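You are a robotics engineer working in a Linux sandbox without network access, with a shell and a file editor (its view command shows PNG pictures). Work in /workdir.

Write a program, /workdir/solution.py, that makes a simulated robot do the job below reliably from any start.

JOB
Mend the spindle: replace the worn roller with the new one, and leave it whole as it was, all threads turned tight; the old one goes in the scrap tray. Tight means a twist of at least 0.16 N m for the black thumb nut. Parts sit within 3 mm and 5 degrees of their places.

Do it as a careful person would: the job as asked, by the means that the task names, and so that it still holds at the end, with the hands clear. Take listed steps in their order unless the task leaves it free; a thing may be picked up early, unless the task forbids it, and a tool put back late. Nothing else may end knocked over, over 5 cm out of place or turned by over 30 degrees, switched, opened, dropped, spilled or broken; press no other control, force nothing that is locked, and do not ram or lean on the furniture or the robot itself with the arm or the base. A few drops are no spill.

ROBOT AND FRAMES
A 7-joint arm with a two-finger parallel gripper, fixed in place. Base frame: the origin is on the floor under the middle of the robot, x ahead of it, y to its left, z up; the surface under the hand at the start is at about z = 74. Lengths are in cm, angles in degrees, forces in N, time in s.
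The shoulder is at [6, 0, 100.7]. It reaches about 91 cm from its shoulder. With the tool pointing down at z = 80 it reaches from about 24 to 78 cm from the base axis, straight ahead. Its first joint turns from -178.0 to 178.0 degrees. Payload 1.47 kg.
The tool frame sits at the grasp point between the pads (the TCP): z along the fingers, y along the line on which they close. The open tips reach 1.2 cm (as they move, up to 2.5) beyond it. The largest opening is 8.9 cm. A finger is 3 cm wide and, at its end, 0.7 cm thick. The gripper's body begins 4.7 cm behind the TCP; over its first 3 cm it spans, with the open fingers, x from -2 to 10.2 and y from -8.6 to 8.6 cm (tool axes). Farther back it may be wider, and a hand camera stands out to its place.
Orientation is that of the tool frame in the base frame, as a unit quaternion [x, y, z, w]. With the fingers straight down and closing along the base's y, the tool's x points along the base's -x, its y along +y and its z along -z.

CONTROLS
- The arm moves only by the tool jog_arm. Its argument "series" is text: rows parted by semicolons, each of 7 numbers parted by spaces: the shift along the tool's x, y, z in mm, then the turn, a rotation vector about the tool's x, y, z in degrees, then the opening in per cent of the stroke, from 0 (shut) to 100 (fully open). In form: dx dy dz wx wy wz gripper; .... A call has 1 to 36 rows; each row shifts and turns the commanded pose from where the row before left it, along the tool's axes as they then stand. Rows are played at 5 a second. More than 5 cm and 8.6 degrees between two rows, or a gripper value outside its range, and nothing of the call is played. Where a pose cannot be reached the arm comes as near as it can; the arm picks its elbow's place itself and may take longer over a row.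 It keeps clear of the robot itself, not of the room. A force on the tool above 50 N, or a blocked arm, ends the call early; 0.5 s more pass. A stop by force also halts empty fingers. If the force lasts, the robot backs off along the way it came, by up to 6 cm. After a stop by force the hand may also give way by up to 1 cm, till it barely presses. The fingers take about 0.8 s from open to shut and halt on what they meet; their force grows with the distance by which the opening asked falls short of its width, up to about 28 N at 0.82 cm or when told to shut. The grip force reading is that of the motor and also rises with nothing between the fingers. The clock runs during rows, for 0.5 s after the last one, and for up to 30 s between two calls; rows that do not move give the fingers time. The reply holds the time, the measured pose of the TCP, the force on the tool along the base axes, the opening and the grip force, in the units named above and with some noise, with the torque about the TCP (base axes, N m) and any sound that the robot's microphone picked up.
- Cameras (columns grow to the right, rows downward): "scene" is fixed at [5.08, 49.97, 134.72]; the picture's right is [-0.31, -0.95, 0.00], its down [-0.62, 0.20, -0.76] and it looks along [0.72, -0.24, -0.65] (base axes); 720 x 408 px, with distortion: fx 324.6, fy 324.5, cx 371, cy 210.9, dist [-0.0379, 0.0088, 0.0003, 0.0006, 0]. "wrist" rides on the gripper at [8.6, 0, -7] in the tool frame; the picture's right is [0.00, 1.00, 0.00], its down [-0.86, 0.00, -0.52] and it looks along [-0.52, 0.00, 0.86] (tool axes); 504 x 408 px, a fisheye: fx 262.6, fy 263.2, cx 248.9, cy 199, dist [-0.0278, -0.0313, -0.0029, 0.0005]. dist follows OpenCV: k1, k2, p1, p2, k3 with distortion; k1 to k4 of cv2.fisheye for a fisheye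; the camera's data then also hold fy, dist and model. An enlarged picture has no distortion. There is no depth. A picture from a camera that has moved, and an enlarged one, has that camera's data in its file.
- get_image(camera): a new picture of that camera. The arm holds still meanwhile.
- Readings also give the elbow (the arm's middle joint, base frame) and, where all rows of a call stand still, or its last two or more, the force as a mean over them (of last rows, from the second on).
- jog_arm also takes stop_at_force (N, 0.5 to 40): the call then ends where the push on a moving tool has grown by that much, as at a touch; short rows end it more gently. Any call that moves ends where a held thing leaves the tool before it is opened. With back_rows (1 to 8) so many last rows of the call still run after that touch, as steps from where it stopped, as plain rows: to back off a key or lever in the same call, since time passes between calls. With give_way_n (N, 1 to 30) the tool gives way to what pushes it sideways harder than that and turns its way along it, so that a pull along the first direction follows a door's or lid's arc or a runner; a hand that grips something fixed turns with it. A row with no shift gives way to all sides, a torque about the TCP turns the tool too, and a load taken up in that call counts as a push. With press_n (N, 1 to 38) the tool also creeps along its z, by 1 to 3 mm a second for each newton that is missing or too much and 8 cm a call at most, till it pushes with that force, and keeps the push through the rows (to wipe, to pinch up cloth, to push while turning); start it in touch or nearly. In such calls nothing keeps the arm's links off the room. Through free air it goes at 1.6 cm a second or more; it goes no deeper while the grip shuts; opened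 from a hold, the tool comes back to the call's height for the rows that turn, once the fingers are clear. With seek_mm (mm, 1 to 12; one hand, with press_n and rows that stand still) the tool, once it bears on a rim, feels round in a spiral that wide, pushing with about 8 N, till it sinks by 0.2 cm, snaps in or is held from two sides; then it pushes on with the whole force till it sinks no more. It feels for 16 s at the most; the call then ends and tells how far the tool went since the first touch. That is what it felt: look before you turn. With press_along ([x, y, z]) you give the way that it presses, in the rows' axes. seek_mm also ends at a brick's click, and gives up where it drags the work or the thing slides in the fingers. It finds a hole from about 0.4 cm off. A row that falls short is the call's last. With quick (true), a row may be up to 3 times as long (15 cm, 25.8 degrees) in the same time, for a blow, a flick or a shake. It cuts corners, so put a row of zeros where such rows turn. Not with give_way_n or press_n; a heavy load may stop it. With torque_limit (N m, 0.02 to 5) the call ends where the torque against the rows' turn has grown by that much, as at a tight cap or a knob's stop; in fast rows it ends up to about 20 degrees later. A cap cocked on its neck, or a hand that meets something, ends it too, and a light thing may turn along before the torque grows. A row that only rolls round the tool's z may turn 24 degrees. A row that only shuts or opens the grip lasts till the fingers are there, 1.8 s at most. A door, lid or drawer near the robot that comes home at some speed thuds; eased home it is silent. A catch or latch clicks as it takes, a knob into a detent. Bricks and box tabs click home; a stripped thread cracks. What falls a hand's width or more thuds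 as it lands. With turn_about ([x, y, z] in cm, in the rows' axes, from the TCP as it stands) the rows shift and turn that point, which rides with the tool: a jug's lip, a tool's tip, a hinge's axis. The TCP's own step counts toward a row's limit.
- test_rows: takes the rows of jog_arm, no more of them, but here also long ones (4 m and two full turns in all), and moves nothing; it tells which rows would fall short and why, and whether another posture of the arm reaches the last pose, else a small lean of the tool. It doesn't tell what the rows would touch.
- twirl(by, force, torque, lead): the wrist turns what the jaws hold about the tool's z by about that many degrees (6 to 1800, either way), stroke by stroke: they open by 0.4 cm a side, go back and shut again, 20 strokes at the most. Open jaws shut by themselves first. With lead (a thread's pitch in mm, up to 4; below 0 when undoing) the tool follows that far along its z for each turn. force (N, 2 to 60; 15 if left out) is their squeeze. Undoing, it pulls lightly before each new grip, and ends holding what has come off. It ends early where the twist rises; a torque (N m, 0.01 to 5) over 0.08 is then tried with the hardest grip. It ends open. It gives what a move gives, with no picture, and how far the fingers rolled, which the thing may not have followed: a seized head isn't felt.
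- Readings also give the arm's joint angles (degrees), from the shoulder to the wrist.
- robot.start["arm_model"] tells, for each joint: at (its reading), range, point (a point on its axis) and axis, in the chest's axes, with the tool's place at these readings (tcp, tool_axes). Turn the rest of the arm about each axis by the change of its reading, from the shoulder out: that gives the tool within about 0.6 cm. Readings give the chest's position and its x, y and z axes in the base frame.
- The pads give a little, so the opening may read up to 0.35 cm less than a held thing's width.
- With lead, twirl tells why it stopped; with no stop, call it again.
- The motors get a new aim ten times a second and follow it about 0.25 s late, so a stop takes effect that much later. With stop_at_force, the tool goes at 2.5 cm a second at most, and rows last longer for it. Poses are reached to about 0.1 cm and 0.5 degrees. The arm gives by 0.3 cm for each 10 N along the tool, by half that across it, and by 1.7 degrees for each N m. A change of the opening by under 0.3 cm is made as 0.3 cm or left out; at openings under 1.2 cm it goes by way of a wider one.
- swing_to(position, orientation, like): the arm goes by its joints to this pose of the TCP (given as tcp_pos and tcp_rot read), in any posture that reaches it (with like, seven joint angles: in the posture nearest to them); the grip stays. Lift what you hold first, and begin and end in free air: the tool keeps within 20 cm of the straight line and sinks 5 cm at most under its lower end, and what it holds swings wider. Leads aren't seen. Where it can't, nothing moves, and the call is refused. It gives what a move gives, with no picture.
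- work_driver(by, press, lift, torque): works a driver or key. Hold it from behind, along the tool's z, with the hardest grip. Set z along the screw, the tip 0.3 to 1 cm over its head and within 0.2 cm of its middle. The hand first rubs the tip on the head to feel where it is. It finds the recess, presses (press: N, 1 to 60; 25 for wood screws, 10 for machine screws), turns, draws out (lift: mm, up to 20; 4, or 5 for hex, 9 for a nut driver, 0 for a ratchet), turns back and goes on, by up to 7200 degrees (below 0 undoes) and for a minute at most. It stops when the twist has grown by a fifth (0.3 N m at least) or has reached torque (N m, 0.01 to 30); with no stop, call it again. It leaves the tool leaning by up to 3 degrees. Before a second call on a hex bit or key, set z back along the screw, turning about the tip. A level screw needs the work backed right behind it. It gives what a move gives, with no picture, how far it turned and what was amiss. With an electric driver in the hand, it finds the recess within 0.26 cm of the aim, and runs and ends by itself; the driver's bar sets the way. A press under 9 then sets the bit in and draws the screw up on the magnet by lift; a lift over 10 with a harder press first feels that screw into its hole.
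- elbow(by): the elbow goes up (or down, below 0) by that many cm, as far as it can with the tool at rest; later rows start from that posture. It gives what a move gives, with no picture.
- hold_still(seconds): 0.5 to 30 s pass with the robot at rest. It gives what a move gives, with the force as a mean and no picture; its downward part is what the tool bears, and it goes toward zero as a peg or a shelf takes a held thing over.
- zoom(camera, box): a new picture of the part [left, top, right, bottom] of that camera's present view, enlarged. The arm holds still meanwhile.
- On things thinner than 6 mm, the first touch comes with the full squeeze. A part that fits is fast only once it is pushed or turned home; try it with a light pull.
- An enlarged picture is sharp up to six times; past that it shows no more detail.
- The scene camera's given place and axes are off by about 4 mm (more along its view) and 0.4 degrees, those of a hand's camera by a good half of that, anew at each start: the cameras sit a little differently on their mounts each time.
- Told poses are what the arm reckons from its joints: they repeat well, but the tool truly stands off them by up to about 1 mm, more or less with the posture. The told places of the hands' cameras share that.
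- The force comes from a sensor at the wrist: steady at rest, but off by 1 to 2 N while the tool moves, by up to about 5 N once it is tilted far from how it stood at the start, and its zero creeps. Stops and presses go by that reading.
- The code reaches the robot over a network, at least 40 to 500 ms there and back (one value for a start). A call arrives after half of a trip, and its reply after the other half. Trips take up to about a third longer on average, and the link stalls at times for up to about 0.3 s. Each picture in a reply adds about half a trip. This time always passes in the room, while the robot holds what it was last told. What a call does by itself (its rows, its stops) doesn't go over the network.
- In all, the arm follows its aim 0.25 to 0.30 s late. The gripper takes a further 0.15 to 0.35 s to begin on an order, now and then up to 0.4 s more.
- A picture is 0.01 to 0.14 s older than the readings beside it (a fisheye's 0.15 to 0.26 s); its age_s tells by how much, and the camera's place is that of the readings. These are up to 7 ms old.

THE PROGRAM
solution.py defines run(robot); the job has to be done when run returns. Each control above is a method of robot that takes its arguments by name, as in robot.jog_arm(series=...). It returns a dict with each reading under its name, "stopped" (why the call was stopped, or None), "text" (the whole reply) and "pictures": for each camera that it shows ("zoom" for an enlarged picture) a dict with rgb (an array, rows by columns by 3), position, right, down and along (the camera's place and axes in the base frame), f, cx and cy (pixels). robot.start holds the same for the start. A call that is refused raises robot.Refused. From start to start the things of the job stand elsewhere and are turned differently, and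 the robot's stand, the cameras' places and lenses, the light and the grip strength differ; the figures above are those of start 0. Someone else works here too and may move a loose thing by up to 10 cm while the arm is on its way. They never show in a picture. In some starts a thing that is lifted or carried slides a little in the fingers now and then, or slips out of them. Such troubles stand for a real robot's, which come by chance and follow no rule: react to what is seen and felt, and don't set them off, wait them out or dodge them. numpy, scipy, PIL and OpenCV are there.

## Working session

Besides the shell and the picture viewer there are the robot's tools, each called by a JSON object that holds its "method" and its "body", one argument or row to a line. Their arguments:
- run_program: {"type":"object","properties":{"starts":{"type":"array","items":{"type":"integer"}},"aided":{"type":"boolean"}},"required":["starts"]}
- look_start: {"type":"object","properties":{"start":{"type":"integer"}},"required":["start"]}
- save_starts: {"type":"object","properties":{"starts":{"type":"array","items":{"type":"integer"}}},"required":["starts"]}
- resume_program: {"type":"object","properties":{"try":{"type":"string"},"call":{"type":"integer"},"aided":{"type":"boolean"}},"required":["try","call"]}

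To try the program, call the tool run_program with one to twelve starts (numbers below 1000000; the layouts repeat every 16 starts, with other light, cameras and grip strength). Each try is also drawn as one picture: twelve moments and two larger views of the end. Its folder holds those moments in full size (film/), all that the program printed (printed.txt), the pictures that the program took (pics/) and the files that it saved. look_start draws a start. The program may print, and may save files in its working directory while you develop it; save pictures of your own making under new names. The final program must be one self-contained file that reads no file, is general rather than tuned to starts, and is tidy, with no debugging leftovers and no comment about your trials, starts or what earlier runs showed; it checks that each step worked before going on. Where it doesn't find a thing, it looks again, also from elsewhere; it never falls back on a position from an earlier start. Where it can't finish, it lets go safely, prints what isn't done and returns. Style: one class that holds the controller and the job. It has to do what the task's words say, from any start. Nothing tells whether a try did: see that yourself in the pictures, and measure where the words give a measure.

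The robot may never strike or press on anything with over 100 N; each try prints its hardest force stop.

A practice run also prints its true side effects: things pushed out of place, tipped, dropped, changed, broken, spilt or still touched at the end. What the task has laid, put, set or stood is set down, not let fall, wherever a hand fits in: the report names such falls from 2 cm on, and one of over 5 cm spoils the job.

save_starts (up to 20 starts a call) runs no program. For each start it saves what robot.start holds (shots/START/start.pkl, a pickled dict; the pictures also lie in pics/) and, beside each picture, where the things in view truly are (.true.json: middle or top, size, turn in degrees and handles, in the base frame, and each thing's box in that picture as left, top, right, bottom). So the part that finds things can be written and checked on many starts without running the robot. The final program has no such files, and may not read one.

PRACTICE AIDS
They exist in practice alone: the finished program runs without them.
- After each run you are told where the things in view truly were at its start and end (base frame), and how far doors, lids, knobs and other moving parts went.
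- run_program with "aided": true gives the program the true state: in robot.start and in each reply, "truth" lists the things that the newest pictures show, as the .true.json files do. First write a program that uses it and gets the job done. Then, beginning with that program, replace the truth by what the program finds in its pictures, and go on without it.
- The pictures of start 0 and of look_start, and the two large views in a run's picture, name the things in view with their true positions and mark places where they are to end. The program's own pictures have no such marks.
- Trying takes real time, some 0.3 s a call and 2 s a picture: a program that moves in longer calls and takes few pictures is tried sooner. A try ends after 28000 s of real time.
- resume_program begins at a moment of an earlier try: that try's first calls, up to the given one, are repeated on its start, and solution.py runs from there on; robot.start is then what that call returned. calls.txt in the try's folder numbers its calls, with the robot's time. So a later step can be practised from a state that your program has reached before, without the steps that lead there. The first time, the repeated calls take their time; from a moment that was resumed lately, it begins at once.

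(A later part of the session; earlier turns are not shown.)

```bash
cd /workdir && sed -n 430,880p dev/job.py
```

```text
        heights = np.where((self.distance_from(foot) < part.radius + 1.1) & (self.heights <= 3), 0, self.heights)
        columns = [(self.foot, 0.5, ROD_TOP), (self.foot, 1.3, WORN.seat)]
        columns += [(self.foot, p.radius, p.seat + p.height) for p in self.on_rod]
        columns += [(at.centre, p.radius, at.centre[2] + underside(p, at.axis[2]) - self.bench)
                    for p, at in self.laid.items() if p != part]
        for at, radius, top in columns:
            heights = np.maximum(heights, top * (self.distance_from(at) < radius + 0.1))
        levels = np.arange(max(foot[2] - self.bench, 0) + 0.3, 28, 0.6)
        return cKDTree(np.vstack([self.cells[heights > z] + z * UP for z in levels]))

    def roomiest(self, part, foot, poses):
        """Of some hand poses at a part, the reachable one with most room, and that room."""
        tree = self.obstacles(part, foot)
        hand = hand_points(open_gap(part))
        best = (-np.inf, None, -1.0)
        for position, heading, tilt in poses:
            axes = attitude(heading, tilt)
            roll = abs(heading - self.bearing(position))
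            if roll < 125 and self.reaches(position, axes) and self.reaches(self.safe_above(position), axes):
                room = min(tree.query(position + hand @ axes.T, distance_upper_bound=2.5)[0].min(), 2.5)
                best = max(best, (room - roll / 250, (position, heading, tilt), room), key=lambda option: option[0])
        return best[1:]

    def headings(self, point):
        return self.bearing(point) + np.arange(-120, 121, 15)

    def parking_pose(self):
        """A pose that stands the held part on bare bench near the spindle, with room to take it again."""
        part = self.held
        room = margin(self.bare)
        for other, at in self.laid.items():
            room = np.minimum(room, self.distance_from(at.centre) - other.radius)
        room = np.minimum(room, margin(hull(self.bare)) - 2) - part.radius
        from_spindle = self.distance_from(self.foot)
        outward = self.distance_from(self.shoulder) - np.linalg.norm((self.foot - self.shoulder)[:2])
        cost = from_spindle + 6 * np.maximum(3.2 - room, 0) + np.maximum(outward, 0)
        cost[(room < 1.5) | (from_spindle < 10) | (margin(self.heights <= 3) < 9)] = np.inf
        for _ in range(30):
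            if not np.isfinite(cost.min()):
                break
            foot = self.cells.reshape(-1, 3)[cost.argmin()]
            pose, room = self.roomiest(part, foot, [self.carry_pose(foot, h) for h in self.headings(foot)])
            if room > 1.2:
                return foot, pose
            cost[self.distance_from(foot) < 2] = np.inf
        raise RuntimeError(f"there is no room to set the {part.name} down")

    def candidates(self, part):
        """Places in the last survey that have the part's colour, the likeliest first."""
        points = np.vstack([ring(part.band, part.height, 10), ring(part.radius + 1.5, part.height / 2, 10)])
        votes = count = 0
        for view in self.views:
            pixels = project(view, self.cells[:, :, None] + points)
            shown, bare = np.moveaxis(sample(view["masks"], pixels)[..., :2], -1, 0)
            share = colour_share(part.colour, sample(log_image(view), pixels), self.bench_tone) * shown * (1 - bare)
            votes = votes + share[..., :10].sum(2) - 1.5 * share[..., 10:].sum(2)
            count = count + shown[..., :10].sum(2)
        votes = votes / np.maximum(count, 10) * hull(self.bare) * (self.heights < 6)
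        votes *= np.where(self.ever_bare, 1, 0.5) * (self.distance_from(self.foot) > 2)
        for other, at in self.laid.items():
            votes[self.distance_from(at.centre) < other.radius] *= 0.3
        while votes.max() > 0.12:
            foot = self.cells.reshape(-1, 3)[votes.argmax()]
            yield foot + part.height / 2 * UP
            votes[self.distance_from(foot) < 2.5] = 0

    def look_down_on(self, point, liked_tilt=25):
        """Brings the camera over a point, clear of all things. Tells whether that is within reach."""
        heading = self.bearing(point)
        for tilt in sorted((0, 12, 25), key=lambda t: abs(t - liked_tilt)):
            position = self.safe_above(point - (2 + tilt / 3) * level(heading)) + UP
            if self.reaches(position, attitude(heading, tilt)):
                self.fly(position, heading, tilt)
                return True
        return False

    def search(self, part):
        """Looks for a part on the rod, if it was lost there, and all over the bench."""
        if np.linalg.norm((self.lost_at.get(part, self.shoulder) - self.foot)[:2]) < 5:
            self.fly(self.foot + 18 * UP, self.bearing(self.foot), 0)
            if self.sight_on_rod(part, 1.0 if part == NUT else 0.5):
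                self.on_rod.append(part)
                return
        for stations in (NEAR_STATIONS, NEAR_STATIONS[1:2] + FAR_STATIONS):
            self.survey(stations)
            for centre in itertools.islice(self.candidates(part), 5):
                seen = self.look_down_on(centre) and self.sight_loose(part, centre, 1.6)
                if seen:
                    self.laid[part] = seen
                    return
        raise RuntimeError(f"the {part.name} was not found")

    # ------------------------------------------------------------------ taking and setting down

    def take(self, part):
        """Gets a part into the fingers from wherever it is; one that lies or sits askew is stood up first."""
        for _ in range(4):
            if self.held and (self.held != part or not self.sits_well()):
                self.park()
            if self.held:
                return
            if part not in self.on_rod and part not in self.laid:
                self.search(part)
            if part in self.on_rod:
                self.take_off(part)
            else:
                self.fetch(part)
        raise RuntimeError(f"no good grip was found on the {part.name}")

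    def look_again(self, part, span):
        """Updates where a part on the bench is; forgets its place where it is gone."""
        seen = self.sight_loose(part, self.laid.pop(part).centre, span)
        if not seen:
            raise RuntimeError(f"the {part.name} is no longer where it was")
        self.laid[part] = seen
        return seen.centre

    def grip_pose(self, part):
        """The pose for gripping a part on the bench: with the tilt that suits best, if there is room."""
        seen = self.laid[part]
        depth = underside(part, seen.axis[2])
        foot = seen.centre - depth * UP
        if foot[2] < self.bench + 0.25:
            foot[2] = self.bench
        if stands(seen):
            foot[2] += depth - part.height / 2
            choices = [[(grip_position(part, foot, heading, tilt), heading, tilt) for heading in self.headings(foot)]
                       for tilt in (part.tilt, 30 - part.tilt, 15, -15)]
        else:
            roll = np.degrees(np.arctan2(seen.axis[1], seen.axis[0])) - self.bearing(foot)
            headings = self.bearing(foot) + wrap(roll + np.array([0, 180]))
            choices = [[(side_grip_position(part, foot + depth * UP, heading, tilt), heading, tilt) for heading in headings]
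                       for tilt in (55, 42, 0, 25)]
        options = []
        for poses in choices:
            options.append(self.roomiest(part, foot, poses))
            if options[-1][1] > 0.8:
                break
        pose, _ = max(options, key=lambda option: option[1])
        if pose is None:
            raise RuntimeError(f"the {part.name} is out of reach")
        return pose

    def fetch(self, part):
        """Takes a part from the bench, looking once from above and once between the fingers."""
        for _ in range(3):
            position, heading, tilt = self.grip_pose(part)
            self.fly(position + 6 * UP, heading, tilt, open_gap(part))
            before = self.laid[part]
            shift = self.look_again(part, 1.5) - before.centre
            if np.linalg.norm(shift) < 0.6 and abs(self.laid[part].axis @ before.axis) > 0.97:
                break
        position = position + shift * [1, 1, 0]
        self.travel((position + (2 * underside(part, before.axis[2]) + 1) * UP, heading, tilt))
        if self.creep((position[2], 0.4)):
            del self.laid[part]
            raise RuntimeError(f"the fingers met something at the {part.name}")
        expected = self.laid[part].centre
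        centre = self.look_again(part, 0.8)
        if np.linalg.norm(centre - expected) > 0.7:
            raise RuntimeError(f"the {part.name} has been moved")
        self.take_hold(part, centre, tilt if stands(before) else tilt - 90)
        self.travel((self.aim + 3 * UP, heading, tilt), speed=1.5)

    def set_down(self, foot, pose):
        """Lowers the held part at a pose until it stands, lets go and looks where it is."""
        part = self.held
        position, heading, tilt = pose
        self.fly(position + 4.5 * UP, heading, tilt)
        if not self.creep((position[2] + 1.0, 0.45), (position[2] - 1.2, 0.15), force=3):
            raise RuntimeError(f"the {part.name} met no support")
        if self.tcp[2] > position[2] + 1.0:
            self.creep((position[2] + 4.5, 0.45), force=10)
            self.look_in_hand()
            self.survey()
            raise RuntimeError(f"something is in the way of the {part.name}")
        self.let_go()
        self.laid[part] = Sighting(foot + part.height / 2 * UP, UP, 0, 0)
        self.travel((self.aim + 5 * UP, heading, tilt), speed=2)
        self.look_again(part, 1.5)

    def park(self):
        """Stands the held part on the bench, at a spot that is seen to be bare."""
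        for _ in range(5):
            foot, pose = self.parking_pose()
            self.look_down_on(foot, self.held_tilt)
            shown, bare, _, _ = self.on_map([self.wide_view()], 0.0)
            taken = (shown > bare) & (self.distance_from(foot) < self.held.radius + 1.5)
            if taken.sum() < 3:
                return self.set_down(foot, pose)
            self.survey()
            self.bare &= ~taken
        raise RuntimeError(f"no bare spot was found for the {self.held.name}")

    # ------------------------------------------------------------------ work on the rod

    def rod(self, part):
        """The foot of the rod, as the arm reckons it in the posture that holds a part."""
        return self.rod_for_tilt.get(part.tilt, self.foot)

    def reach_on_rod(self, part):
        """Brings the open fingers round the topmost part on the rod. Returns that part's centre."""
        heading, tilt = self.bearing(self.foot), part.tilt
        position = grip_position(part, self.rod(part) + part.seat * UP, heading, tilt)
        self.fly(self.safe_above(position), heading, tilt, open_gap(part))
        if self.creep((position[2], 0.5), force=6):
            raise RuntimeError(f"the fingers met something at the {part.name}")
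        seen = self.sight_on_rod(part, 1.0 if part == NUT else 0.5)
        if not seen:
            self.on_rod.remove(part)
            self.lost_at[part] = self.tcp
            raise RuntimeError(f"the {part.name} is not on the rod")
        if tilt:
            self.rod_for_tilt[tilt] = np.array([*seen.centre[:2], self.bench])
        self.travel((grip_position(part, self.rod(part) + part.seat * UP, heading, tilt), heading, tilt))
        return np.array([*self.rod(part)[:2], seen.centre[2]])

    def take_off(self, part):
        centre = self.reach_on_rod(part)
        if part == NUT:
            before = self.tcp
            self.unscrew()
            centre += self.tcp - before
        self.on_rod.remove(part)
        self.take_hold(part, centre, part.tilt)
        self.lift_off()

    def lift_off(self):
        """Draws the held part straight up until it is clear of the rod."""
        for _ in range(6):
            rise = self.bench + ROD_TOP + 1.5 - self.held_foot()[2]
            if not self.creep((self.tcp[2] + max(rise, 0.5), 0.4), force=14):
                return
            self.aim_at_reading()
        part = self.held
        self.let_go()
        self.on_rod.append(part)
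        raise RuntimeError(f"the {part.name} does not come off the rod")

    def twirl(self, **options):
        stopped = self.read(self.robot.twirl(force=20, **options)) or ""
        self.aim_at_reading()
        self.opening = 0 if "still held" in stopped else open_gap(NUT)
        return stopped

    def unscrew(self):
        for _ in range(6):
            if "come off" in self.twirl(by=-720, lead=-PITCH_MM):
                return
        raise RuntimeError("the thumb nut does not come off its thread")

    def over_rod(self):
        """Brings the held part's hole over the rod, by where the part is seen in the fingers."""
        above, heading = self.rod(self.held) + (ROD_TOP + 0.8) * UP, self.bearing(self.foot)
        self.fly(*self.carry_pose(above + 1.7 * UP, heading))
        for _ in range(4):
            before = self.carry_pose(above, heading)
            self.look_in_hand()
            if not self.sits_well():
                raise RuntimeError(f"the {self.held.name} sits askew in the fingers")
            pose = self.carry_pose(above, heading)
            self.travel(pose, speed=1.5)
            if np.linalg.norm(pose[0] - before[0]) < 0.25 and abs(pose[2] - before[2]) < 3:
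                return

    def held_height(self):
        return self.held_foot()[2] - self.bench

    def slide_on(self):
        """Lowers the held part over the rod until it meets something."""
        part, height = self.held, self.held_height()
        legs = [(ROD_TOP - 0.6, 0.12), (part.seat + 0.5, 0.45), (part.seat - 0.4, 0.12)]
        self.creep(*[(self.aim[2] + z - height, step) for z, step in legs if z < height], force=7)

    def feel_for_hole(self):
        self.rest(6, press_n=6, seek_mm=4, press_along=(-UP @ self.aim_axes).tolist())
        self.aim_at_reading()
        self.check_hold()

    def put_on(self, part):
        """Slides a part down the rod to its seat and checks that it is there."""
        if part not in self.on_rod and part not in self.laid and self.held != part:
            self.search(part)
        if part in self.on_rod:
            return
        self.take(part)
        for attempt in range(3):
            self.over_rod()
            self.slide_on()
            if attempt and self.held_height() > ROD_TOP - 0.5:
                self.feel_for_hole()
            for _ in range(3):
                if part.seat + 0.4 < self.held_height() < ROD_TOP - 0.5:
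                    self.aim_at_reading()
                    self.slide_on()
            if self.held_height() < part.seat + 1.0:
                break
            self.lift_off()
        else:
            self.park()
            raise RuntimeError(f"the {part.name} does not go on the rod")
        self.let_go()
        self.creep((self.aim[2] + 1.5, 0.5), force=10)
        if not self.sight_on_rod(part):
            self.lost_at[part] = self.tcp
            raise RuntimeError(f"the {part.name} is not on its seat")
        self.on_rod.append(part)

    def start_nut(self):
        """Sets the nut on the rod until a light pull shows that its thread has caught."""
        self.take(NUT)
        for attempt in range(4):
            self.over_rod()
            self.slide_on()
            if attempt > 1:
                self.feel_for_hole()
            caught = self.tcp
            if self.creep((caught[2] + 0.7, 0.1), force=5):
                self.play([(np.array([*self.tcp[:2], caught[2]]), self.aim_axes)] * 3)
                self.held = None
                self.on_rod.append(NUT)
                return
        self.park()
        raise RuntimeError("the thumb nut does not catch on its thread")

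    def mean_twist(self):
        readings = []
        for _ in range(4):
            self.rest(1)
            readings.append(self.twist)
        return np.mean(readings)

    def nut_is_tight(self):
        """Turns the nut on by small steps, and tells whether the twist reaches what is asked."""
        self.set_gap(open_gap(NUT))
        slack = self.mean_twist()
        self.set_gap(0)
        twist = 0
        for _ in range(12):
            self.play([(self.aim, self.aim_axes @ turn([0, 0, 1.5]))] * 2)
            twist = self.mean_twist() - slack
            if twist > TIGHT:
                break
        self.set_gap(open_gap(NUT))
        return twist > TIGHT

    def screw_on(self):
        """Runs the nut down and turns it tight; one that binds above its seat is taken off again."""
        if NUT not in self.on_rod and NUT not in self.laid and self.held != NUT:
            self.search(NUT)
        if NUT in self.on_rod:
            self.reach_on_rod(NUT)
        else:
            self.start_nut()
        for _ in range(4):
            if self.twirl(by=720, lead=PITCH_MM, torque=TIGHT):
                break
        self.rest()
        if not self.sight_on_rod(NUT, 0.3):
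            self.take_off(NUT)
            raise RuntimeError("the thumb nut did not run down to its seat")
        self.reach_on_rod(NUT)
        if not self.nut_is_tight():
            raise RuntimeError("the thumb nut is not tight")

    # ------------------------------------------------------------------ the job

    def look_over_bench(self):
        self.search(NEW)
        self.ever_bare = self.bare

    def strip(self, part):
        if part not in self.laid:
            self.take(part)
            self.park()

    def look_at_tray(self):
        """Looks at the tray from near by, and for it all over the bench where it is not there."""
        for stations in (NEAR_STATIONS, NEAR_STATIONS[1:2] + FAR_STATIONS, NEAR_STATIONS):
            if self.tray is not None and self.look_down_on(self.tray):
                expected, self.tray = self.tray, self.find_tray([self.wide_view()])
                if self.tray is not None and np.linalg.norm(self.tray - expected) < 2:
                    return
            self.survey(stations)
        if self.tray is None:
            raise RuntimeError("the scrap tray was not found")

    def scrapped(self):
        """Whether the worn roller is seen in the tray."""
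        if self.held or WORN in self.on_rod:
            return False
        if WORN not in self.laid:
            self.search(WORN)
        self.look_at_tray()
        self.look_down_on(self.laid[WORN].centre)
        offset = self.look_again(WORN, 1.6) - self.tray
        return np.linalg.norm(offset[:2]) < 3.6 and offset[2] < WORN.radius + 0.4

    def scrap(self):
        if self.scrapped():
            return
        self.take(WORN)
        self.look_at_tray()
        pose, _ = self.roomiest(WORN, self.tray, [self.carry_pose(self.tray, h) for h in self.headings(self.tray)])
        if pose is None:
            raise RuntimeError("the scrap tray is out of reach")
        self.set_down(self.tray, pose)
        if not self.scrapped():
            raise RuntimeError("the worn roller is not in the tray")

    def withdraw(self):
        """Sets down what is still held and takes the hand away from the work."""
        if self.held:
            self.park()
        if self.foot is not None:
            self.fly(self.lookout(18, 0), self.bearing(self.foot), 15)

    def persist(self, step, *arguments):
        """Runs a step, and again from the state that it left where it goes amiss."""
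        for tries_left in range(7, -1, -1):
            try:
                return step(*arguments)
            except (RuntimeError, self.robot.Refused) as trouble:
                if not tries_left:
                    raise RuntimeError(str(trouble)) from trouble
                print(f"Trying again: {trouble}.")

    def run(self):
        steps = [("find the spindle", self.find_spindle), ("measure the spindle", self.measure_spindle),
                 ("find the new roller", self.look_over_bench),
                 *[(f"take off the {p.name}", self.strip, p) for p in (NUT, *SPACERS[::-1])],
                 ("scrap the worn roller", self.scrap),
                 *[(f"put on the {p.name}", self.put_on, p) for p in (NEW, *SPACERS)],
                 ("tighten the thumb nut", self.screw_on), ("check the scrap tray", self.scrap)]
        try:
            while steps:
                self.persist(*steps[0][1:])
                steps.pop(0)
            print("The spindle is mended.")
        except RuntimeError as trouble:
            print(f"Stopped: {trouble}. Not done: {', '.join(step[0] for step in steps)}.")
        try:
            self.persist(self.withdraw)
        except RuntimeError as trouble:
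            print(f"The hand could not be withdrawn: {trouble}.")
```

```bash
cd /workdir && cat dev/dbg.py dev/ed.py dev/pp.py; ls runs | tail -20
```

```text
np.set_printoptions(precision=2, suppress=True, linewidth=170)
LOG = open("log.txt", "w")
def log(*a):
    print(*a, file=LOG, flush=True)
OFFSET = 0
PARTS = {p.name: p for p in (NUT, *SPACERS, WORN, NEW)}
def pack(v):
    if isinstance(v, Part): return 'P:' + v.name
    if isinstance(v, Sighting): return ('S', *v)
    if isinstance(v, dict): return {pack(k): pack(x) for k, x in v.items()}
    if isinstance(v, list): return [pack(x) for x in v]
    return v
def unpack(v):
    if isinstance(v, str) and v.startswith('P:'): return PARTS[v[2:]]
    if isinstance(v, tuple) and v[:1] == ('S',): return Sighting(*v[1:])
    if isinstance(v, dict): return {unpack(k): unpack(x) for k, x in v.items()}
    if isinstance(v, list): return [unpack(x) for x in v]
    return v
def revive(robot, path, cls=None):
    import pickle, gzip
    j = (cls or Dev).__new__(cls or Dev); j.robot = robot; j.views = []; j.at_ease = False
    j.__dict__.update(unpack(pickle.load(gzip.open(path))))
    j.lens = robot.get_image(camera='wrist')['pictures']['wrist']
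    ticks = np.arange(-MAP_HALF, MAP_HALF, CELL)
    j.cells = j.foot + np.stack([*np.meshgrid(ticks, ticks), np.zeros((len(ticks),) * 2)], -1)
    j.rest(2)
    return j
class Dev(SpindleJob):
    t = 0
    def read(self, reply):
        self.t = reply['time_s']; self.reply = reply
        if (reply['stopped'] and 'as was asked' not in reply['stopped']) or 'sound' in reply['text'].lower():
            log(f'  [{self.robot._n}] t{self.t:.0f} STOP', (reply['stopped'] or '')[:60], np.array(reply['tcp_pos']), 'F', reply['force'], 'gap', reply['finger_gap'], reply.get('sound', ''))
        return super().read(reply)
    def sight(self, view, part, centre, *a, **k):
        s = super().sight(view, part, centre, *a, **k)
        log(f'  [{self.robot._n}] t{self.t:.0f} sight {part.name} c{s.centre} d{s.centre - centre} ax{s.axis} e{s.edges:.2f} col{s.colour:.2f}')
        return s
    def fit_mount(self, *a):
        r = super().fit_mount(*a); log('  mount', self.mount, 'nut', r); return r
    def look_in_hand(self):
        super().look_in_hand(); log('  held', self.held_at, round(self.held_tilt, 1))
    def slide_on(self):
        a = self.tcp - self.aim; super().slide_on(); log(f'  slide_on height {self.held_height():.2f} seat {self.held.seat} F', self.force, 'miss', a)
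    def mean_twist(self):
        t = super().mean_twist(); log(f'  twist {t:.2f} gap {self.gap}'); return t
    def roomiest(self, *a):
        p, r = super().roomiest(*a)
        if p: log(f'  room {r:.1f} at', p[0], 'roll', round(p[1] - self.bearing(p[0])), 'tilt', round(p[2]))
        return p, r
    def twirl(self, **o):
        r = super().twirl(**o); log('  twirl', o, self.tcp, 'twist', self.twist, 'gap', self.gap); return r
    def persist(self, step, *a):
        def logged(*a):
            log(f'[{self.robot._n}] t{self.t:.0f} STEP', step.__name__, *[p.name for p in a])
            st = {k: v for k, v in self.__dict__.items() if k not in ('robot', 'views', 'reply', 'lens', 'cells')}
            import pickle, gzip
            with gzip.open(f'state_{self.robot._n + OFFSET}.gz', 'wb') as f: pickle.dump(pack(st), f)
            try:
                return step(*a)
            except RuntimeError as e:
                log(f'[{self.robot._n}] t{self.t:.0f} TROUBLE', e, self.tcp); raise
        return super().persist(logged, *a)
def run(robot):
    j = Dev(robot); j.run()
class F:
    def __init__(s,p): s.p=p; s.t=open(p).read()
    def rep(s,a,b):
        assert s.t.count(a)==1,(s.t.count(a),a)
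        s.t=s.t.replace(a,b); open(s.p,'w').write(s.t)
    def between(s,a,b,new):
        i=s.t.index(a); k=s.t.index(b,i+1)
        s.t=s.t[:i]+new+s.t[k:]; open(s.p,'w').write(s.t)
J=F('/workdir/dev/job.py'); H=F('/workdir/dev/head.py'); M=F('/workdir/dev/mid.py'); D=F('/workdir/dev/dbg.py')
import sys; sys.path.insert(0,'/workdir/dev')
from util import *
for f in ('head','mid','job'): exec(open(f'/workdir/dev/{f}.py').read())
def pics(run):
    """call number -> picture file"""
    calls=[l.split() for l in open(f'/workdir/runs/{run}/calls.txt')]
    ns=[int(c[0]) for c in calls if c[3] in('zoom','get_image')]
    fs=sorted([f for f in glob.glob(f'/workdir/runs/{run}/pics/*.png') if not f.split('/')[-1].startswith('000')],key=lambda f:int(f.split('/')[-1].split('_')[0]))
    return dict(zip(ns[-len(fs):] if len(ns)>len(fs) else ns,fs))
def tool(v):
    A=np.column_stack([v['right'],v['down'],v['along']]); ax=A@CAMERA_AXES.T
    return v['position']-ax@CAMERA_AT, ax
010_start10
010_start11
010_start15
010_start4
010_start6
010_start7
011_start0
012_start0
012_start11
012_start4
012_start7
013_start4
014_start4
015_start10
016_start1
016_start2
016_start3
016_start5
016_start6
016_start8
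```

```bash
cd /workdir && cat runs/016_start3/log.txt | cut -c1-190
```

```text
[1] t0 STEP find_spindle
[4] t6 STEP measure_spindle
  [6] t9 sight thumb nut c[ 65.44 -35.22  87.03] d[-0.06 -0.22  0.38] ax[0. 0. 1.] e0.65 col1.00
  [8] t14 sight thumb nut c[ 64.8  -35.51  87.09] d[-0.65 -0.29  0.44] ax[0. 0. 1.] e0.61 col1.00
  [10] t22 sight thumb nut c[ 65.35 -34.54  87.12] d[-0.1   0.68  0.47] ax[0. 0. 1.] e0.66 col0.85
  [12] t28 sight thumb nut c[ 65.44 -35.23  87.05] d[-0.   -0.01  0.4 ] ax[0. 0. 1.] e0.65 col1.00
  mount [ 0.    0.45  0.29 -0.05  0.03  0.02] nut [ 64.98 -34.98  87.07]
  [21] t43 sight thumb nut c[ 65.   -34.95  87.06] d[0.01 0.04 0.43] ax[0. 0. 1.] e0.65 col1.00
  mount [ 0.11  0.23  0.67 -0.04 -0.38 -0.12] nut [ 64.98 -34.98  86.63]
[21] t43 STEP look_over_bench
  [30] t58 sight new roller c[ 52.09 -52.42  75.31] d[-0.4  -0.44 -0.07] ax[0. 0. 1.] e0.89 col1.00
[30] t58 STEP strip thumb nut
  [33] t64 sight thumb nut c[ 64.97 -34.98  86.6 ] d[-0.01 -0.   -0.03] ax[0. 0. 1.] e0.64 col1.00
  twirl {'by': -720, 'lead': -1.25} [ 64.95 -34.97  88.96] twist 0.0 gap 4.48
  twirl {'by': -720, 'lead': -1.25} [ 65.   -35.    89.18] twist -0.01 gap 4.35
  [37] t218 STOP it has come off its thread and is still held [ 64.99 -34.93  89.77] F [0.0, -0.2, 0.1] gap 2.85 
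  twirl {'by': -720, 'lead': -1.25} [ 64.99 -34.93  89.77] twist 0.0 gap 2.85
  room 2.5 at [ 58.96 -42.99  76.7 ] roll -120 tilt 0
  [50] t249 sight thumb nut c[ 58.97 -43.07  74.71] d[-0.01 -0.09  0.03] ax[0. 0. 1.] e0.63 col1.00
[50] t249 STEP strip drive gear
  [54] t262 sight drive gear c[ 64.98 -34.96  85.27] d[-0.    0.02 -0.01] ax[0. 0. 1.] e0.47 col1.00
  room 2.5 at [ 54.96 -34.96  76.73] roll 0 tilt 0
  [67] t286 sight drive gear c[ 55.05 -35.08  74.63] d[ 0.07 -0.1   0.05] ax[0. 0. 1.] e0.63 col1.00
[67] t286 STEP strip collar
  [71] t294 sight collar c[ 64.93 -35.02  84.1 ] d[-0.06 -0.04  0.02] ax[0. 0. 1.] e0.74 col0.84
  room 1.9 at [ 62.5  -24.99  76.69] roll 0 tilt 0
  [84] t318 sight collar c[ 62.54 -24.93  74.56] d[ 0.06  0.05 -0.02] ax[0. 0. 1.] e0.87 col1.00
[84] t318 STEP strip ball bearing
  [88] t327 sight ball bearing c[ 65.   -35.    82.95] d[ 0.02 -0.02  0.02] ax[0. 0. 1.] e0.73 col0.79
  room 1.6 at [ 68.   -24.97  76.65] roll 60 tilt 0
  [101] t354 sight ball bearing c[ 68.01 -24.99  74.54] d[ 0.02 -0.01  0.01] ax[0. 0. 1.] e0.86 col1.00
[101] t354 STEP strip brass sleeve
  [105] t366 sight brass sleeve c[ 64.96 -34.96  81.44] d[-0.03  0.02 -0.04] ax[0. 0. 1.] e0.71 col0.79
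  room 1.5 at [ 53.49 -40.98  76.79] roll 15 tilt 0
  [118] t392 sight brass sleeve c[ 53.51 -40.97  74.81] d[ 0.02  0.01 -0.17] ax[0. 0. 1.] e0.83 col1.00
[118] t392 STEP strip guide wheel
  [122] t402 sight guide wheel c[ 64.96 -34.99  80.07] d[-0.02 -0.01 -0.01] ax[0. 0. 1.] e0.70 col0.93
  room 2.0 at [ 65.49 -18.99  76.6 ] roll -45 tilt 0
  [135] t430 sight guide wheel c[ 65.46 -18.96  74.43] d[-0.02  0.02 -0.05] ax[0. 0. 1.] e0.84 col1.00
[135] t430 STEP scrap
  [139] t442 sight worn roller c[ 64.99 -35.    78.19] d[ 0.01 -0.02  0.01] ax[0. 0. 1.] e0.70 col0.88
  room 0.6 at [ 52.04 -21.67  77.47] roll -45 tilt 30
  [152] t473 sight worn roller c[ 52.27 -22.31  75.79] d[ 0.04 -0.08  0.01] ax[0. 0. 1.] e0.85 col1.00
  [157] t481 sight worn roller c[ 52.33 -22.2   75.74] d[ 0.06  0.11 -0.05] ax[0. 0. 1.] e0.86 col1.00
[157] t481 STEP put_on new roller
  room 2.5 at [ 52.13 -51.78  77.1 ] roll -45 tilt 30
  [159] t486 sight new roller c[ 52.01 -52.5   75.4 ] d[-0.08 -0.08  0.08] ax[0. 0. 1.] e0.88 col1.00
  [162] t491 sight new roller c[ 51.99 -52.49  75.4 ] d[-0.01  0.01  0.  ] ax[0. 0. 1.] e0.89 col1.00
  [166] t498 STOP stopped in row 4: the held thing left the tool; the commande [ 52.03 -51.84  86.51] F [0.4, 0.1, 0.6] gap 0.0 
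[168] t501 TROUBLE the new roller is not in the fingers [ 52.01 -51.83  86.52]
[168] t501 STEP put_on new roller
  [177] t516 sight new roller c[ 51.94 -51.22  75.43] d[-1.04 -1.24  0.05] ax[0. 0. 1.] e0.25 col0.29
  [177] t516 sight new roller c[ 52.07 -52.43  74.56] d[-0.91 -2.45 -0.82] ax[-0.07  0.1   0.99] e0.44 col0.83
  [177] t516 sight new roller c[ 52.27 -53.27  69.78] d[-0.72 -3.29 -5.7 ] ax[-1.   -0.04  0.  ] e0.54 col0.67
  [179] t522 sight new roller c[ 52.07 -52.42  75.37] d[ 0.08  0.06 -0.01] ax[0. 0. 1.] e0.89 col1.00
  room 2.5 at [ 52.11 -51.77  77.1 ] roll -45 tilt 30
  [181] t526 sight new roller c[ 51.98 -52.5   75.39] d[-0.09 -0.09  0.03] ax[0. 0. 1.] e0.88 col1.00
  [184] t531 sight new roller c[ 51.95 -52.49  75.4 ] d[-0.03  0.01  0.01] ax[0. 0. 1.] e0.88 col1.00
  [190] t543 sight new roller c[ 64.99 -35.    90.45] d[ 0.01 -0.01 -0.03] ax[-0. -0.  1.] e0.89 col1.00
  held [-0.27  0.01  1.75] 30
  slide_on height 2.82 seat 2.8 F [0.  0.3 1.6] miss [-0.05 -0.03 -0.01]
  [197] t560 sight new roller c[ 64.94 -34.95  78.18] d[-0.05  0.03  0.  ] ax[0. 0. 1.] e0.68 col0.88
[197] t560 STEP put_on guide wheel
  room 1.9 at [ 65.46 -18.96  76.6 ] roll -75 tilt 0
  [200] t568 sight guide wheel c[ 65.5  -18.96  74.42] d[ 0.04  0.   -0.01] ax[0. 0. 1.] e0.82 col1.00
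  [203] t572 sight guide wheel c[ 65.45 -18.98  74.48] d[-0.05 -0.02  0.05] ax[0. 0. 1.] e0.83 col1.00
  [209] t584 sight guide wheel c[ 65.01 -34.97  89.54] d[-0.04 -0.02 -0.04] ax[-0.  0.  1.] e0.79 col1.00
  held [0.01 0.04 2.13] 0
  slide_on height 5.61 seat 5.6 F [-2.1  1.   6.2] miss [ 0.04 -0.05  0.04]
  [215] t599 sight guide wheel c[ 65.02 -34.94  80.05] d[ 0.04  0.04 -0.03] ax[0. 0. 1.] e0.70 col0.92
[215] t599 STEP put_on brass sleeve
  room 1.3 at [ 53.51 -40.97  76.73] roll -15 tilt 0
  [218] t605 sight brass sleeve c[ 53.52 -40.99  74.87] d[ 0.01 -0.01 -0.04] ax[0. 0. 1.] e0.84 col1.00
  [221] t609 sight brass sleeve c[ 53.52 -41.02  74.9 ] d[-0.01 -0.03 -0.07] ax[0. 0. 1.] e0.88 col1.00
  [227] t619 sight brass sleeve c[ 65.01 -35.03  89.98] d[-0.01  0.02 -0.05] ax[ 0.01 -0.    1.  ] e0.85 col1.00
  held [ 0.07 -0.01  1.85] 0
  slide_on height 6.63 seat 6.6 F [-0.1  0.1  1.1] miss [-0.07 -0.03  0.05]
  [233] t634 sight brass sleeve c[ 64.98 -35.03  81.46] d[-0.   -0.05 -0.02] ax[0. 0. 1.] e0.71 col0.75
[233] t634 STEP put_on ball bearing
  room 1.4 at [ 68.01 -24.99  76.73] roll -15 tilt 0
  [236] t639 sight ball bearing c[ 68.04 -24.98  74.54] d[ 0.03  0.   -0.  ] ax[0. 0. 1.] e0.77 col1.00
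  [239] t643 sight ball bearing c[ 68.03 -25.03  74.57] d[-0.01 -0.05  0.04] ax[0. 0. 1.] e0.89 col1.00
  [245] t654 sight ball bearing c[ 64.94 -35.03  89.64] d[-0.02 -0.02 -0.01] ax[ 0. -0.  1.] e0.87 col1.00
  held [-0.03  0.02  2.11] 0
  slide_on height 8.43 seat 8.4 F [-2.1  0.9  6.1] miss [0.01 0.   0.03]
  [251] t667 sight ball bearing c[ 65.03 -34.96  82.91] d[ 0.05  0.02 -0.02] ax[0. 0. 1.] e0.74 col0.83
[251] t667 STEP put_on collar
  room 1.3 at [ 62.54 -24.93  76.71] roll 45 tilt 0
  [254] t674 sight collar c[ 62.53 -24.93  74.56] d[-0.02 -0.    0.01] ax[0. 0. 1.] e0.86 col1.00
  [257] t678 sight collar c[ 62.55 -24.94  74.6 ] d[ 0.02 -0.02  0.04] ax[0. 0. 1.] e0.87 col0.05
[257] t678 TROUBLE the collar is no longer where it was [ 62.49 -24.9   76.7 ]
[257] t678 STEP put_on collar
  [266] t695 sight collar c[ 62.59 -24.83  74.52] d[ 0.11  0.15 -0.06] ax[0. 0. 1.] e0.85 col1.00
  room 1.9 at [ 62.59 -24.83  76.71] roll 0 tilt 0
  [268] t698 sight collar c[ 62.54 -24.9   74.6 ] d[-0.05 -0.07  0.08] ax[0. 0. 1.] e0.87 col1.00
  [271] t702 sight collar c[ 62.54 -24.97  74.63] d[ 0.01 -0.07  0.03] ax[0. 0. 1.] e0.85 col1.00
  [277] t713 sight collar c[ 64.96 -34.98  89.61] d[-0.01  0.02 -0.09] ax[-0.    0.01  1.  ] e0.78 col0.97
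  held [ 0.07 -0.01  2.11] 0
  slide_on height 9.53 seat 9.5 F [-0.4  0.6  5.7] miss [-0.02  0.02  0.04]
  [283] t726 sight collar c[ 64.93 -34.93  84.03] d[-0.05  0.05 -0.05] ax[0. 0. 1.] e0.75 col0.83
[283] t726 STEP put_on drive gear
  room 2.5 at [ 55.05 -35.08  76.63] roll 0 tilt 0
  [286] t731 sight drive gear c[ 55.03 -35.05  74.63] d[-0.02  0.03 -0.01] ax[0. 0. 1.] e0.63 col1.00
  [289] t735 sight drive gear c[ 55.   -35.1   74.61] d[-0.03 -0.05 -0.01] ax[0. 0. 1.] e0.62 col0.98
  [295] t746 sight drive gear c[ 64.98 -34.94  89.65] d[-0.01  0.02 -0.03] ax[ 0.01 -0.01  1.  ] e0.50 col0.90
  held [-0.03 -0.01  2.05] 0
  slide_on height 10.69 seat 10.7 F [-1.1  0.   6. ] miss [-0.07 -0.04 -0.01]
  [301] t759 sight drive gear c[ 64.92 -34.98  85.2 ] d[-0.06 -0.   -0.08] ax[0. 0. 1.] e0.41 col1.00
[301] t759 STEP screw_on
  room 2.5 at [ 58.97 -43.07  76.68] roll -120 tilt 0
  [304] t769 sight thumb nut c[ 59.01 -43.09  74.68] d[ 0.04 -0.02 -0.03] ax[0. 0. 1.] e0.62 col1.00
  [307] t774 sight thumb nut c[ 59.   -43.03  74.66] d[-0.01  0.06 -0.02] ax[0. 0. 1.] e0.62 col1.00
  [313] t788 sight thumb nut c[ 64.94 -34.97  89.82] d[-0.02  0.   -0.03] ax[0. 0. 1.] e0.50 col1.00
  held [-0.02  0.01  2.02] 0
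  slide_on height 12.47 seat 11.95 F [ 0.3 -0.1  1.3] miss [-0.    0.07  0.06]
  [319] t802 sight thumb nut c[ 64.98 -34.99  89.81] d[ 0.03 -0.01  0.03] ax[-0.  0.  1.] e0.51 col1.00
  held [-0.01  0.    2.02] 0
  slide_on height 12.48 seat 11.95 F [-1.9  1.2  1.1] miss [ 0.   -0.02 -0.04]
  [325] t814 sight thumb nut c[ 65.07 -35.    89.83] d[ 0.06 -0.04  0.03] ax[-0.01  0.01  1.  ] e0.50 col1.00
  held [0.01 0.01 2.04] 0
  slide_on height 12.45 seat 11.95 F [ 0.4 -0.1  1.2] miss [ 0.04 -0.    0.04]
  twirl {'by': 720, 'lead': 1.25, 'torque': 0.25} [ 64.97 -35.02  89.02] twist 0.0 gap 4.35
  [332] t956 STOP the twist at the wrist rose to the torque asked for [ 65.03 -35.04  88.86] F [-0.1, 0.1, 0.7] gap 4.35 
  twirl {'by': 720, 'lead': 1.25, 'torque': 0.25} [ 65.03 -35.04  88.86] twist 0.0 gap 4.35
  [334] t957 sight thumb nut c[ 64.98 -34.97  86.62] d[-0.    0.01 -0.01] ax[0. 0. 1.] e0.62 col1.00
  [338] t963 sight thumb nut c[ 64.96 -34.98  86.65] d[-0.02  0.    0.02] ax[0. 0. 1.] e0.63 col1.00
  twist 0.00 gap 4.35
  twist 0.23 gap 2.88
  twist 0.22 gap 2.88
  twist 0.24 gap 2.88
  twist 0.43 gap 2.91
[369] t993 STEP scrap
  [374] t1000 sight worn roller c[ 52.29 -22.17  75.74] d[-0.04  0.04 -0.  ] ax[0. 0. 1.] e0.86 col1.00
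[374] t1000 STEP withdraw
```

```bash
cd /workdir && grep -n -A70 "STEP screw_on" runs/016_start5/log.txt | cut -c1-170 | head -100; head -12 runs/016_start8/log.txt | cut -c1-200; head -8 runs/016_start8/calls.txt | cut -c1-400; cat runs/016_start8/printed.txt
```

```text
93:[265] t696 STEP screw_on
94-  room 2.3 at [68.64  7.61 76.71] roll -60 tilt 0
95-  [268] t702 sight thumb nut c[68.62  7.6  74.75] d[-0.02 -0.01 -0.02] ax[0. 0. 1.] e0.60 col1.00
96-  [271] t707 sight thumb nut c[68.71  7.64 74.75] d[ 0.09  0.04 -0.  ] ax[0. 0. 1.] e0.60 col1.00
97-  [277] t719 sight thumb nut c[67.12 17.63 89.76] d[-0.06 -0.03 -0.03] ax[0.01 0.   1.  ] e0.60 col1.00
98-  held [-0.02  0.01  2.02] 0
99-  slide_on height 12.54 seat 11.95 F [ 0.3 -0.1  0.7] miss [0.   0.   0.04]
100-  twirl {'by': 720, 'lead': 1.25, 'torque': 0.25} [67.18 17.7  89.02] twist -0.02 gap 4.35
101-  twirl {'by': 720, 'lead': 1.25, 'torque': 0.25} [67.23 17.7  88.81] twist -0.02 gap 4.35
102-  [284] t844 STOP the twist at the wrist rose to the torque asked for [67.25 17.69 88.81] F [-0.3, 0.0, -0.2] gap 4.35 
103-  twirl {'by': 720, 'lead': 1.25, 'torque': 0.25} [67.25 17.69 88.81] twist -0.03 gap 4.35
104-  [286] t845 sight thumb nut c[67.16 17.66 86.63] d[-0.03  0.02 -0.03] ax[0. 0. 1.] e0.62 col1.00
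105-  [290] t852 sight thumb nut c[67.24 17.68 86.74] d[0.05 0.04 0.08] ax[0. 0. 1.] e0.63 col1.00
106-  twist -0.04 gap 4.35
107-  twist 0.13 gap 3.0
108-  twist 0.15 gap 3.0
109-  twist 0.15 gap 3.0
110-  twist 0.10 gap 3.0
111-  twist 0.08 gap 3.0
112-  twist 0.08 gap 3.0
113-  twist 0.12 gap 2.97
114-  twist 0.01 gap 2.97
115-  twist 0.08 gap 2.97
116-  twist -0.03 gap 2.91
117-  twist 0.03 gap 2.91
118-  twist -0.11 gap 2.91
119-[361] t914 TROUBLE the thumb nut is not tight [67.19 17.63 88.69]
120:[361] t914 STEP screw_on
121-  [365] t920 sight thumb nut c[67.16 17.69 86.65] d[-0.02  0.04 -0.01] ax[0. 0. 1.] e0.64 col1.00
122-  [367] t935 STOP the twist at the wrist rose to the torque asked for [67.17 17.67 88.68] F [-0.2, -0.3, 0.2] gap 4.47 
123-  twirl {'by': 720, 'lead': 1.25, 'torque': 0.25} [67.17 17.67 88.68] twist -0.03 gap 4.47
124-  [369] t937 sight thumb nut c[67.25 17.68 86.71] d[0.07 0.04 0.05] ax[0. 0. 1.] e0.63 col1.00
125-  [373] t942 sight thumb nut c[67.19 17.69 86.7 ] d[0.01 0.05 0.04] ax[0. 0. 1.] e0.62 col1.00
126-  twist -0.02 gap 4.47
127-  twist 0.22 gap 3.0
128-  twist 0.23 gap 3.0
129-[394] t963 STEP scrap
130-  [399] t970 sight worn roller c[49.01 17.04 75.79] d[-0.01 -0.01 -0.  ] ax[0. 0. 1.] e0.86 col1.00
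131-[399] t970 STEP withdraw
[1] t0 STEP find_spindle
[24] t29 STEP find_spindle
[27] t33 STEP measure_spindle
  [29] t36 sight thumb nut c[67.5  -3.55 86.92] d[-0.   -0.05  0.27] ax[0. 0. 1.] e0.61 col1.00
  [31] t41 sight thumb nut c[67.27 -3.84 87.02] d[-0.23 -0.29  0.37] ax[0. 0. 1.] e0.64 col1.00
  [33] t49 sight thumb nut c[67.34 -3.24 87.  ] d[-0.15  0.31  0.35] ax[0. 0. 1.] e0.67 col0.33
  [35] t54 sight thumb nut c[67.55 -3.56 86.94] d[ 0.06 -0.01  0.29] ax[0. 0. 1.] e0.64 col1.00
  mount [-0.02  0.24  0.16 -0.06  0.01  0.01] nut [67.26 -3.53 86.99]
  [44] t69 sight thumb nut c[67.2  -3.55 86.94] d[-0.05 -0.02  0.23] ax[0. 0. 1.] e0.63 col1.00
  mount [-0.07  0.06  0.38 -0.18  0.21  0.11] nut [67.26 -3.53 86.71]
[44] t69 STEP look_over_bench
  [53] t83 sight new roller c[ 60.78 -11.91  75.39] d[ 0.02  0.12 -0.07] ax[0. 0. 1.] e0.88 col1.00
1 4.5 s swing_to
2 5.7 s jog_arm
3 5.8 s get_image
4 7.5 s swing_to
5 8.7 s jog_arm
6 8.7 s get_image
7 8.9 s get_image
8 11.5 s swing_to
Trying again: it found no way there; nothing moved.
Trying again: the drive gear is not in the fingers.
The spindle is mended.
```

```bash
cd /workdir && ls runs/016_start8 runs/016_start8/pics | head -80; sed -n 1,30p runs/016_start8/calls.txt; cat dev/util.py mont.py
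```

```text
runs/016_start8:
calls.txt
film
film.png
log.txt
pics
printed.txt
solution.py
state_1.gz
state_105.gz
state_122.gz
state_139.gz
state_156.gz
state_178.gz
state_196.gz
state_214.gz
state_232.gz
state_24.gz
state_250.gz
state_268.gz
state_27.gz
state_280.gz
state_305.gz
state_346.gz
state_351.gz
state_44.gz
state_53.gz
state_71.gz
state_88.gz

runs/016_start8/pics:
000_scene.json
000_scene.png
000_wrist.json
000_wrist.png
004_wrist.json
004_wrist.png
007_wrist.json
007_wrist.png
008_scene.json
008_scene.png
011_wrist.json
011_wrist.png
012_scene.json
012_scene.png
015_wrist.json
015_wrist.png
016_scene.json
016_scene.png
020_wrist.json
020_wrist.png
021_scene.json
021_scene.png
025_wrist.json
025_wrist.png
029_wrist.json
029_wrist.png
032_zoom.json
032_zoom.png
035_zoom.json
035_zoom.png
038_zoom.json
038_zoom.png
041_zoom.json
041_zoom.png
052_zoom.json
052_zoom.png
056_wrist.json
056_wrist.png
058_wrist.json
058_wrist.png
060_wrist.json
060_wrist.png
063_zoom.json
063_zoom.png
067_zoom.json
067_zoom.png
078_wrist.json
078_wrist.png
085_zoom.json
1 4.5 s swing_to
2 5.7 s jog_arm
3 5.8 s get_image
4 7.5 s swing_to
5 8.7 s jog_arm
6 8.7 s get_image
7 8.9 s get_image
8 11.5 s swing_to
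9 12.7 s jog_arm
10 12.8 s get_image
11 12.9 s get_image
12 16.2 s swing_to
13 17.4 s jog_arm
14 17.5 s get_image
15 17.6 s get_image
16 21.9 s swing_to
17 23.1 s jog_arm
18 23.2 s get_image
19 23.3 s get_image
20 27.4 s swing_to
21 29.3 s jog_arm
22 29.4 s get_image
23 31.4 s swing_to
24 32.6 s jog_arm
25 32.7 s get_image
26 35.5 s jog_arm
27 35.6 s zoom
28 40.6 s jog_arm
29 40.6 s zoom
30 48.8 s jog_arm
import json,pickle,glob,numpy as np,cv2
from PIL import Image
def load(png):
    d=json.load(open(png[:-4]+'.json'))
    for k in('position','right','down','along','dist'):
        if k in d:d[k]=np.array(d[k],float)
    d['rgb']=np.array(Image.open(png).convert('RGB')); return d
def truth(s):
    seen={}
    for c in('scene','wrist'):
        for t in json.load(open(f'/workdir/shots/{s}/pics/000_{c}.true.json'))['things']:
            if 'centre' in t and 'size' in t: seen[t['name']]=t
    return seen
def start(s): return pickle.load(open(f'/workdir/shots/{s}/start.pkl','rb'))
def tile(ims,cols,out,sc=1):
    ims=[cv2.resize(i,None,fx=sc,fy=sc,interpolation=cv2.INTER_AREA) if sc!=1 else i for i in ims]
    ims=[np.dstack([i]*3) if i.ndim==2 else i for i in ims]
    h=max(i.shape[0] for i in ims);w=max(i.shape[1] for i in ims)
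    M=np.zeros((h*(-(-len(ims)//cols)),w*cols,3),np.uint8)
    for k,i in enumerate(ims): M[h*(k//cols):h*(k//cols)+i.shape[0],w*(k%cols):w*(k%cols)+i.shape[1]]=i
    Image.fromarray(M).save(out)
import sys
from PIL import Image, ImageDraw
out=sys.argv[1]; cols=int(sys.argv[2]); sc=float(sys.argv[3]); fs=sys.argv[4:]
ims=[Image.open(f).convert('RGB') for f in fs]
ims=[i.resize((int(i.width*sc),int(i.height*sc)),Image.LANCZOS) for i in ims]
w=max(i.width for i in ims);h=max(i.height for i in ims)
M=Image.new('RGB',(w*cols,h*(-(-len(ims)//cols))))
for k,i in enumerate(ims):
    M.paste(i,(w*(k%cols),h*(k//cols))); ImageDraw.Draw(M).text((w*(k%cols)+3,h*(k//cols)+3),fs[k].split('/')[-1],fill=(255,255,0))
M.save(out)
```

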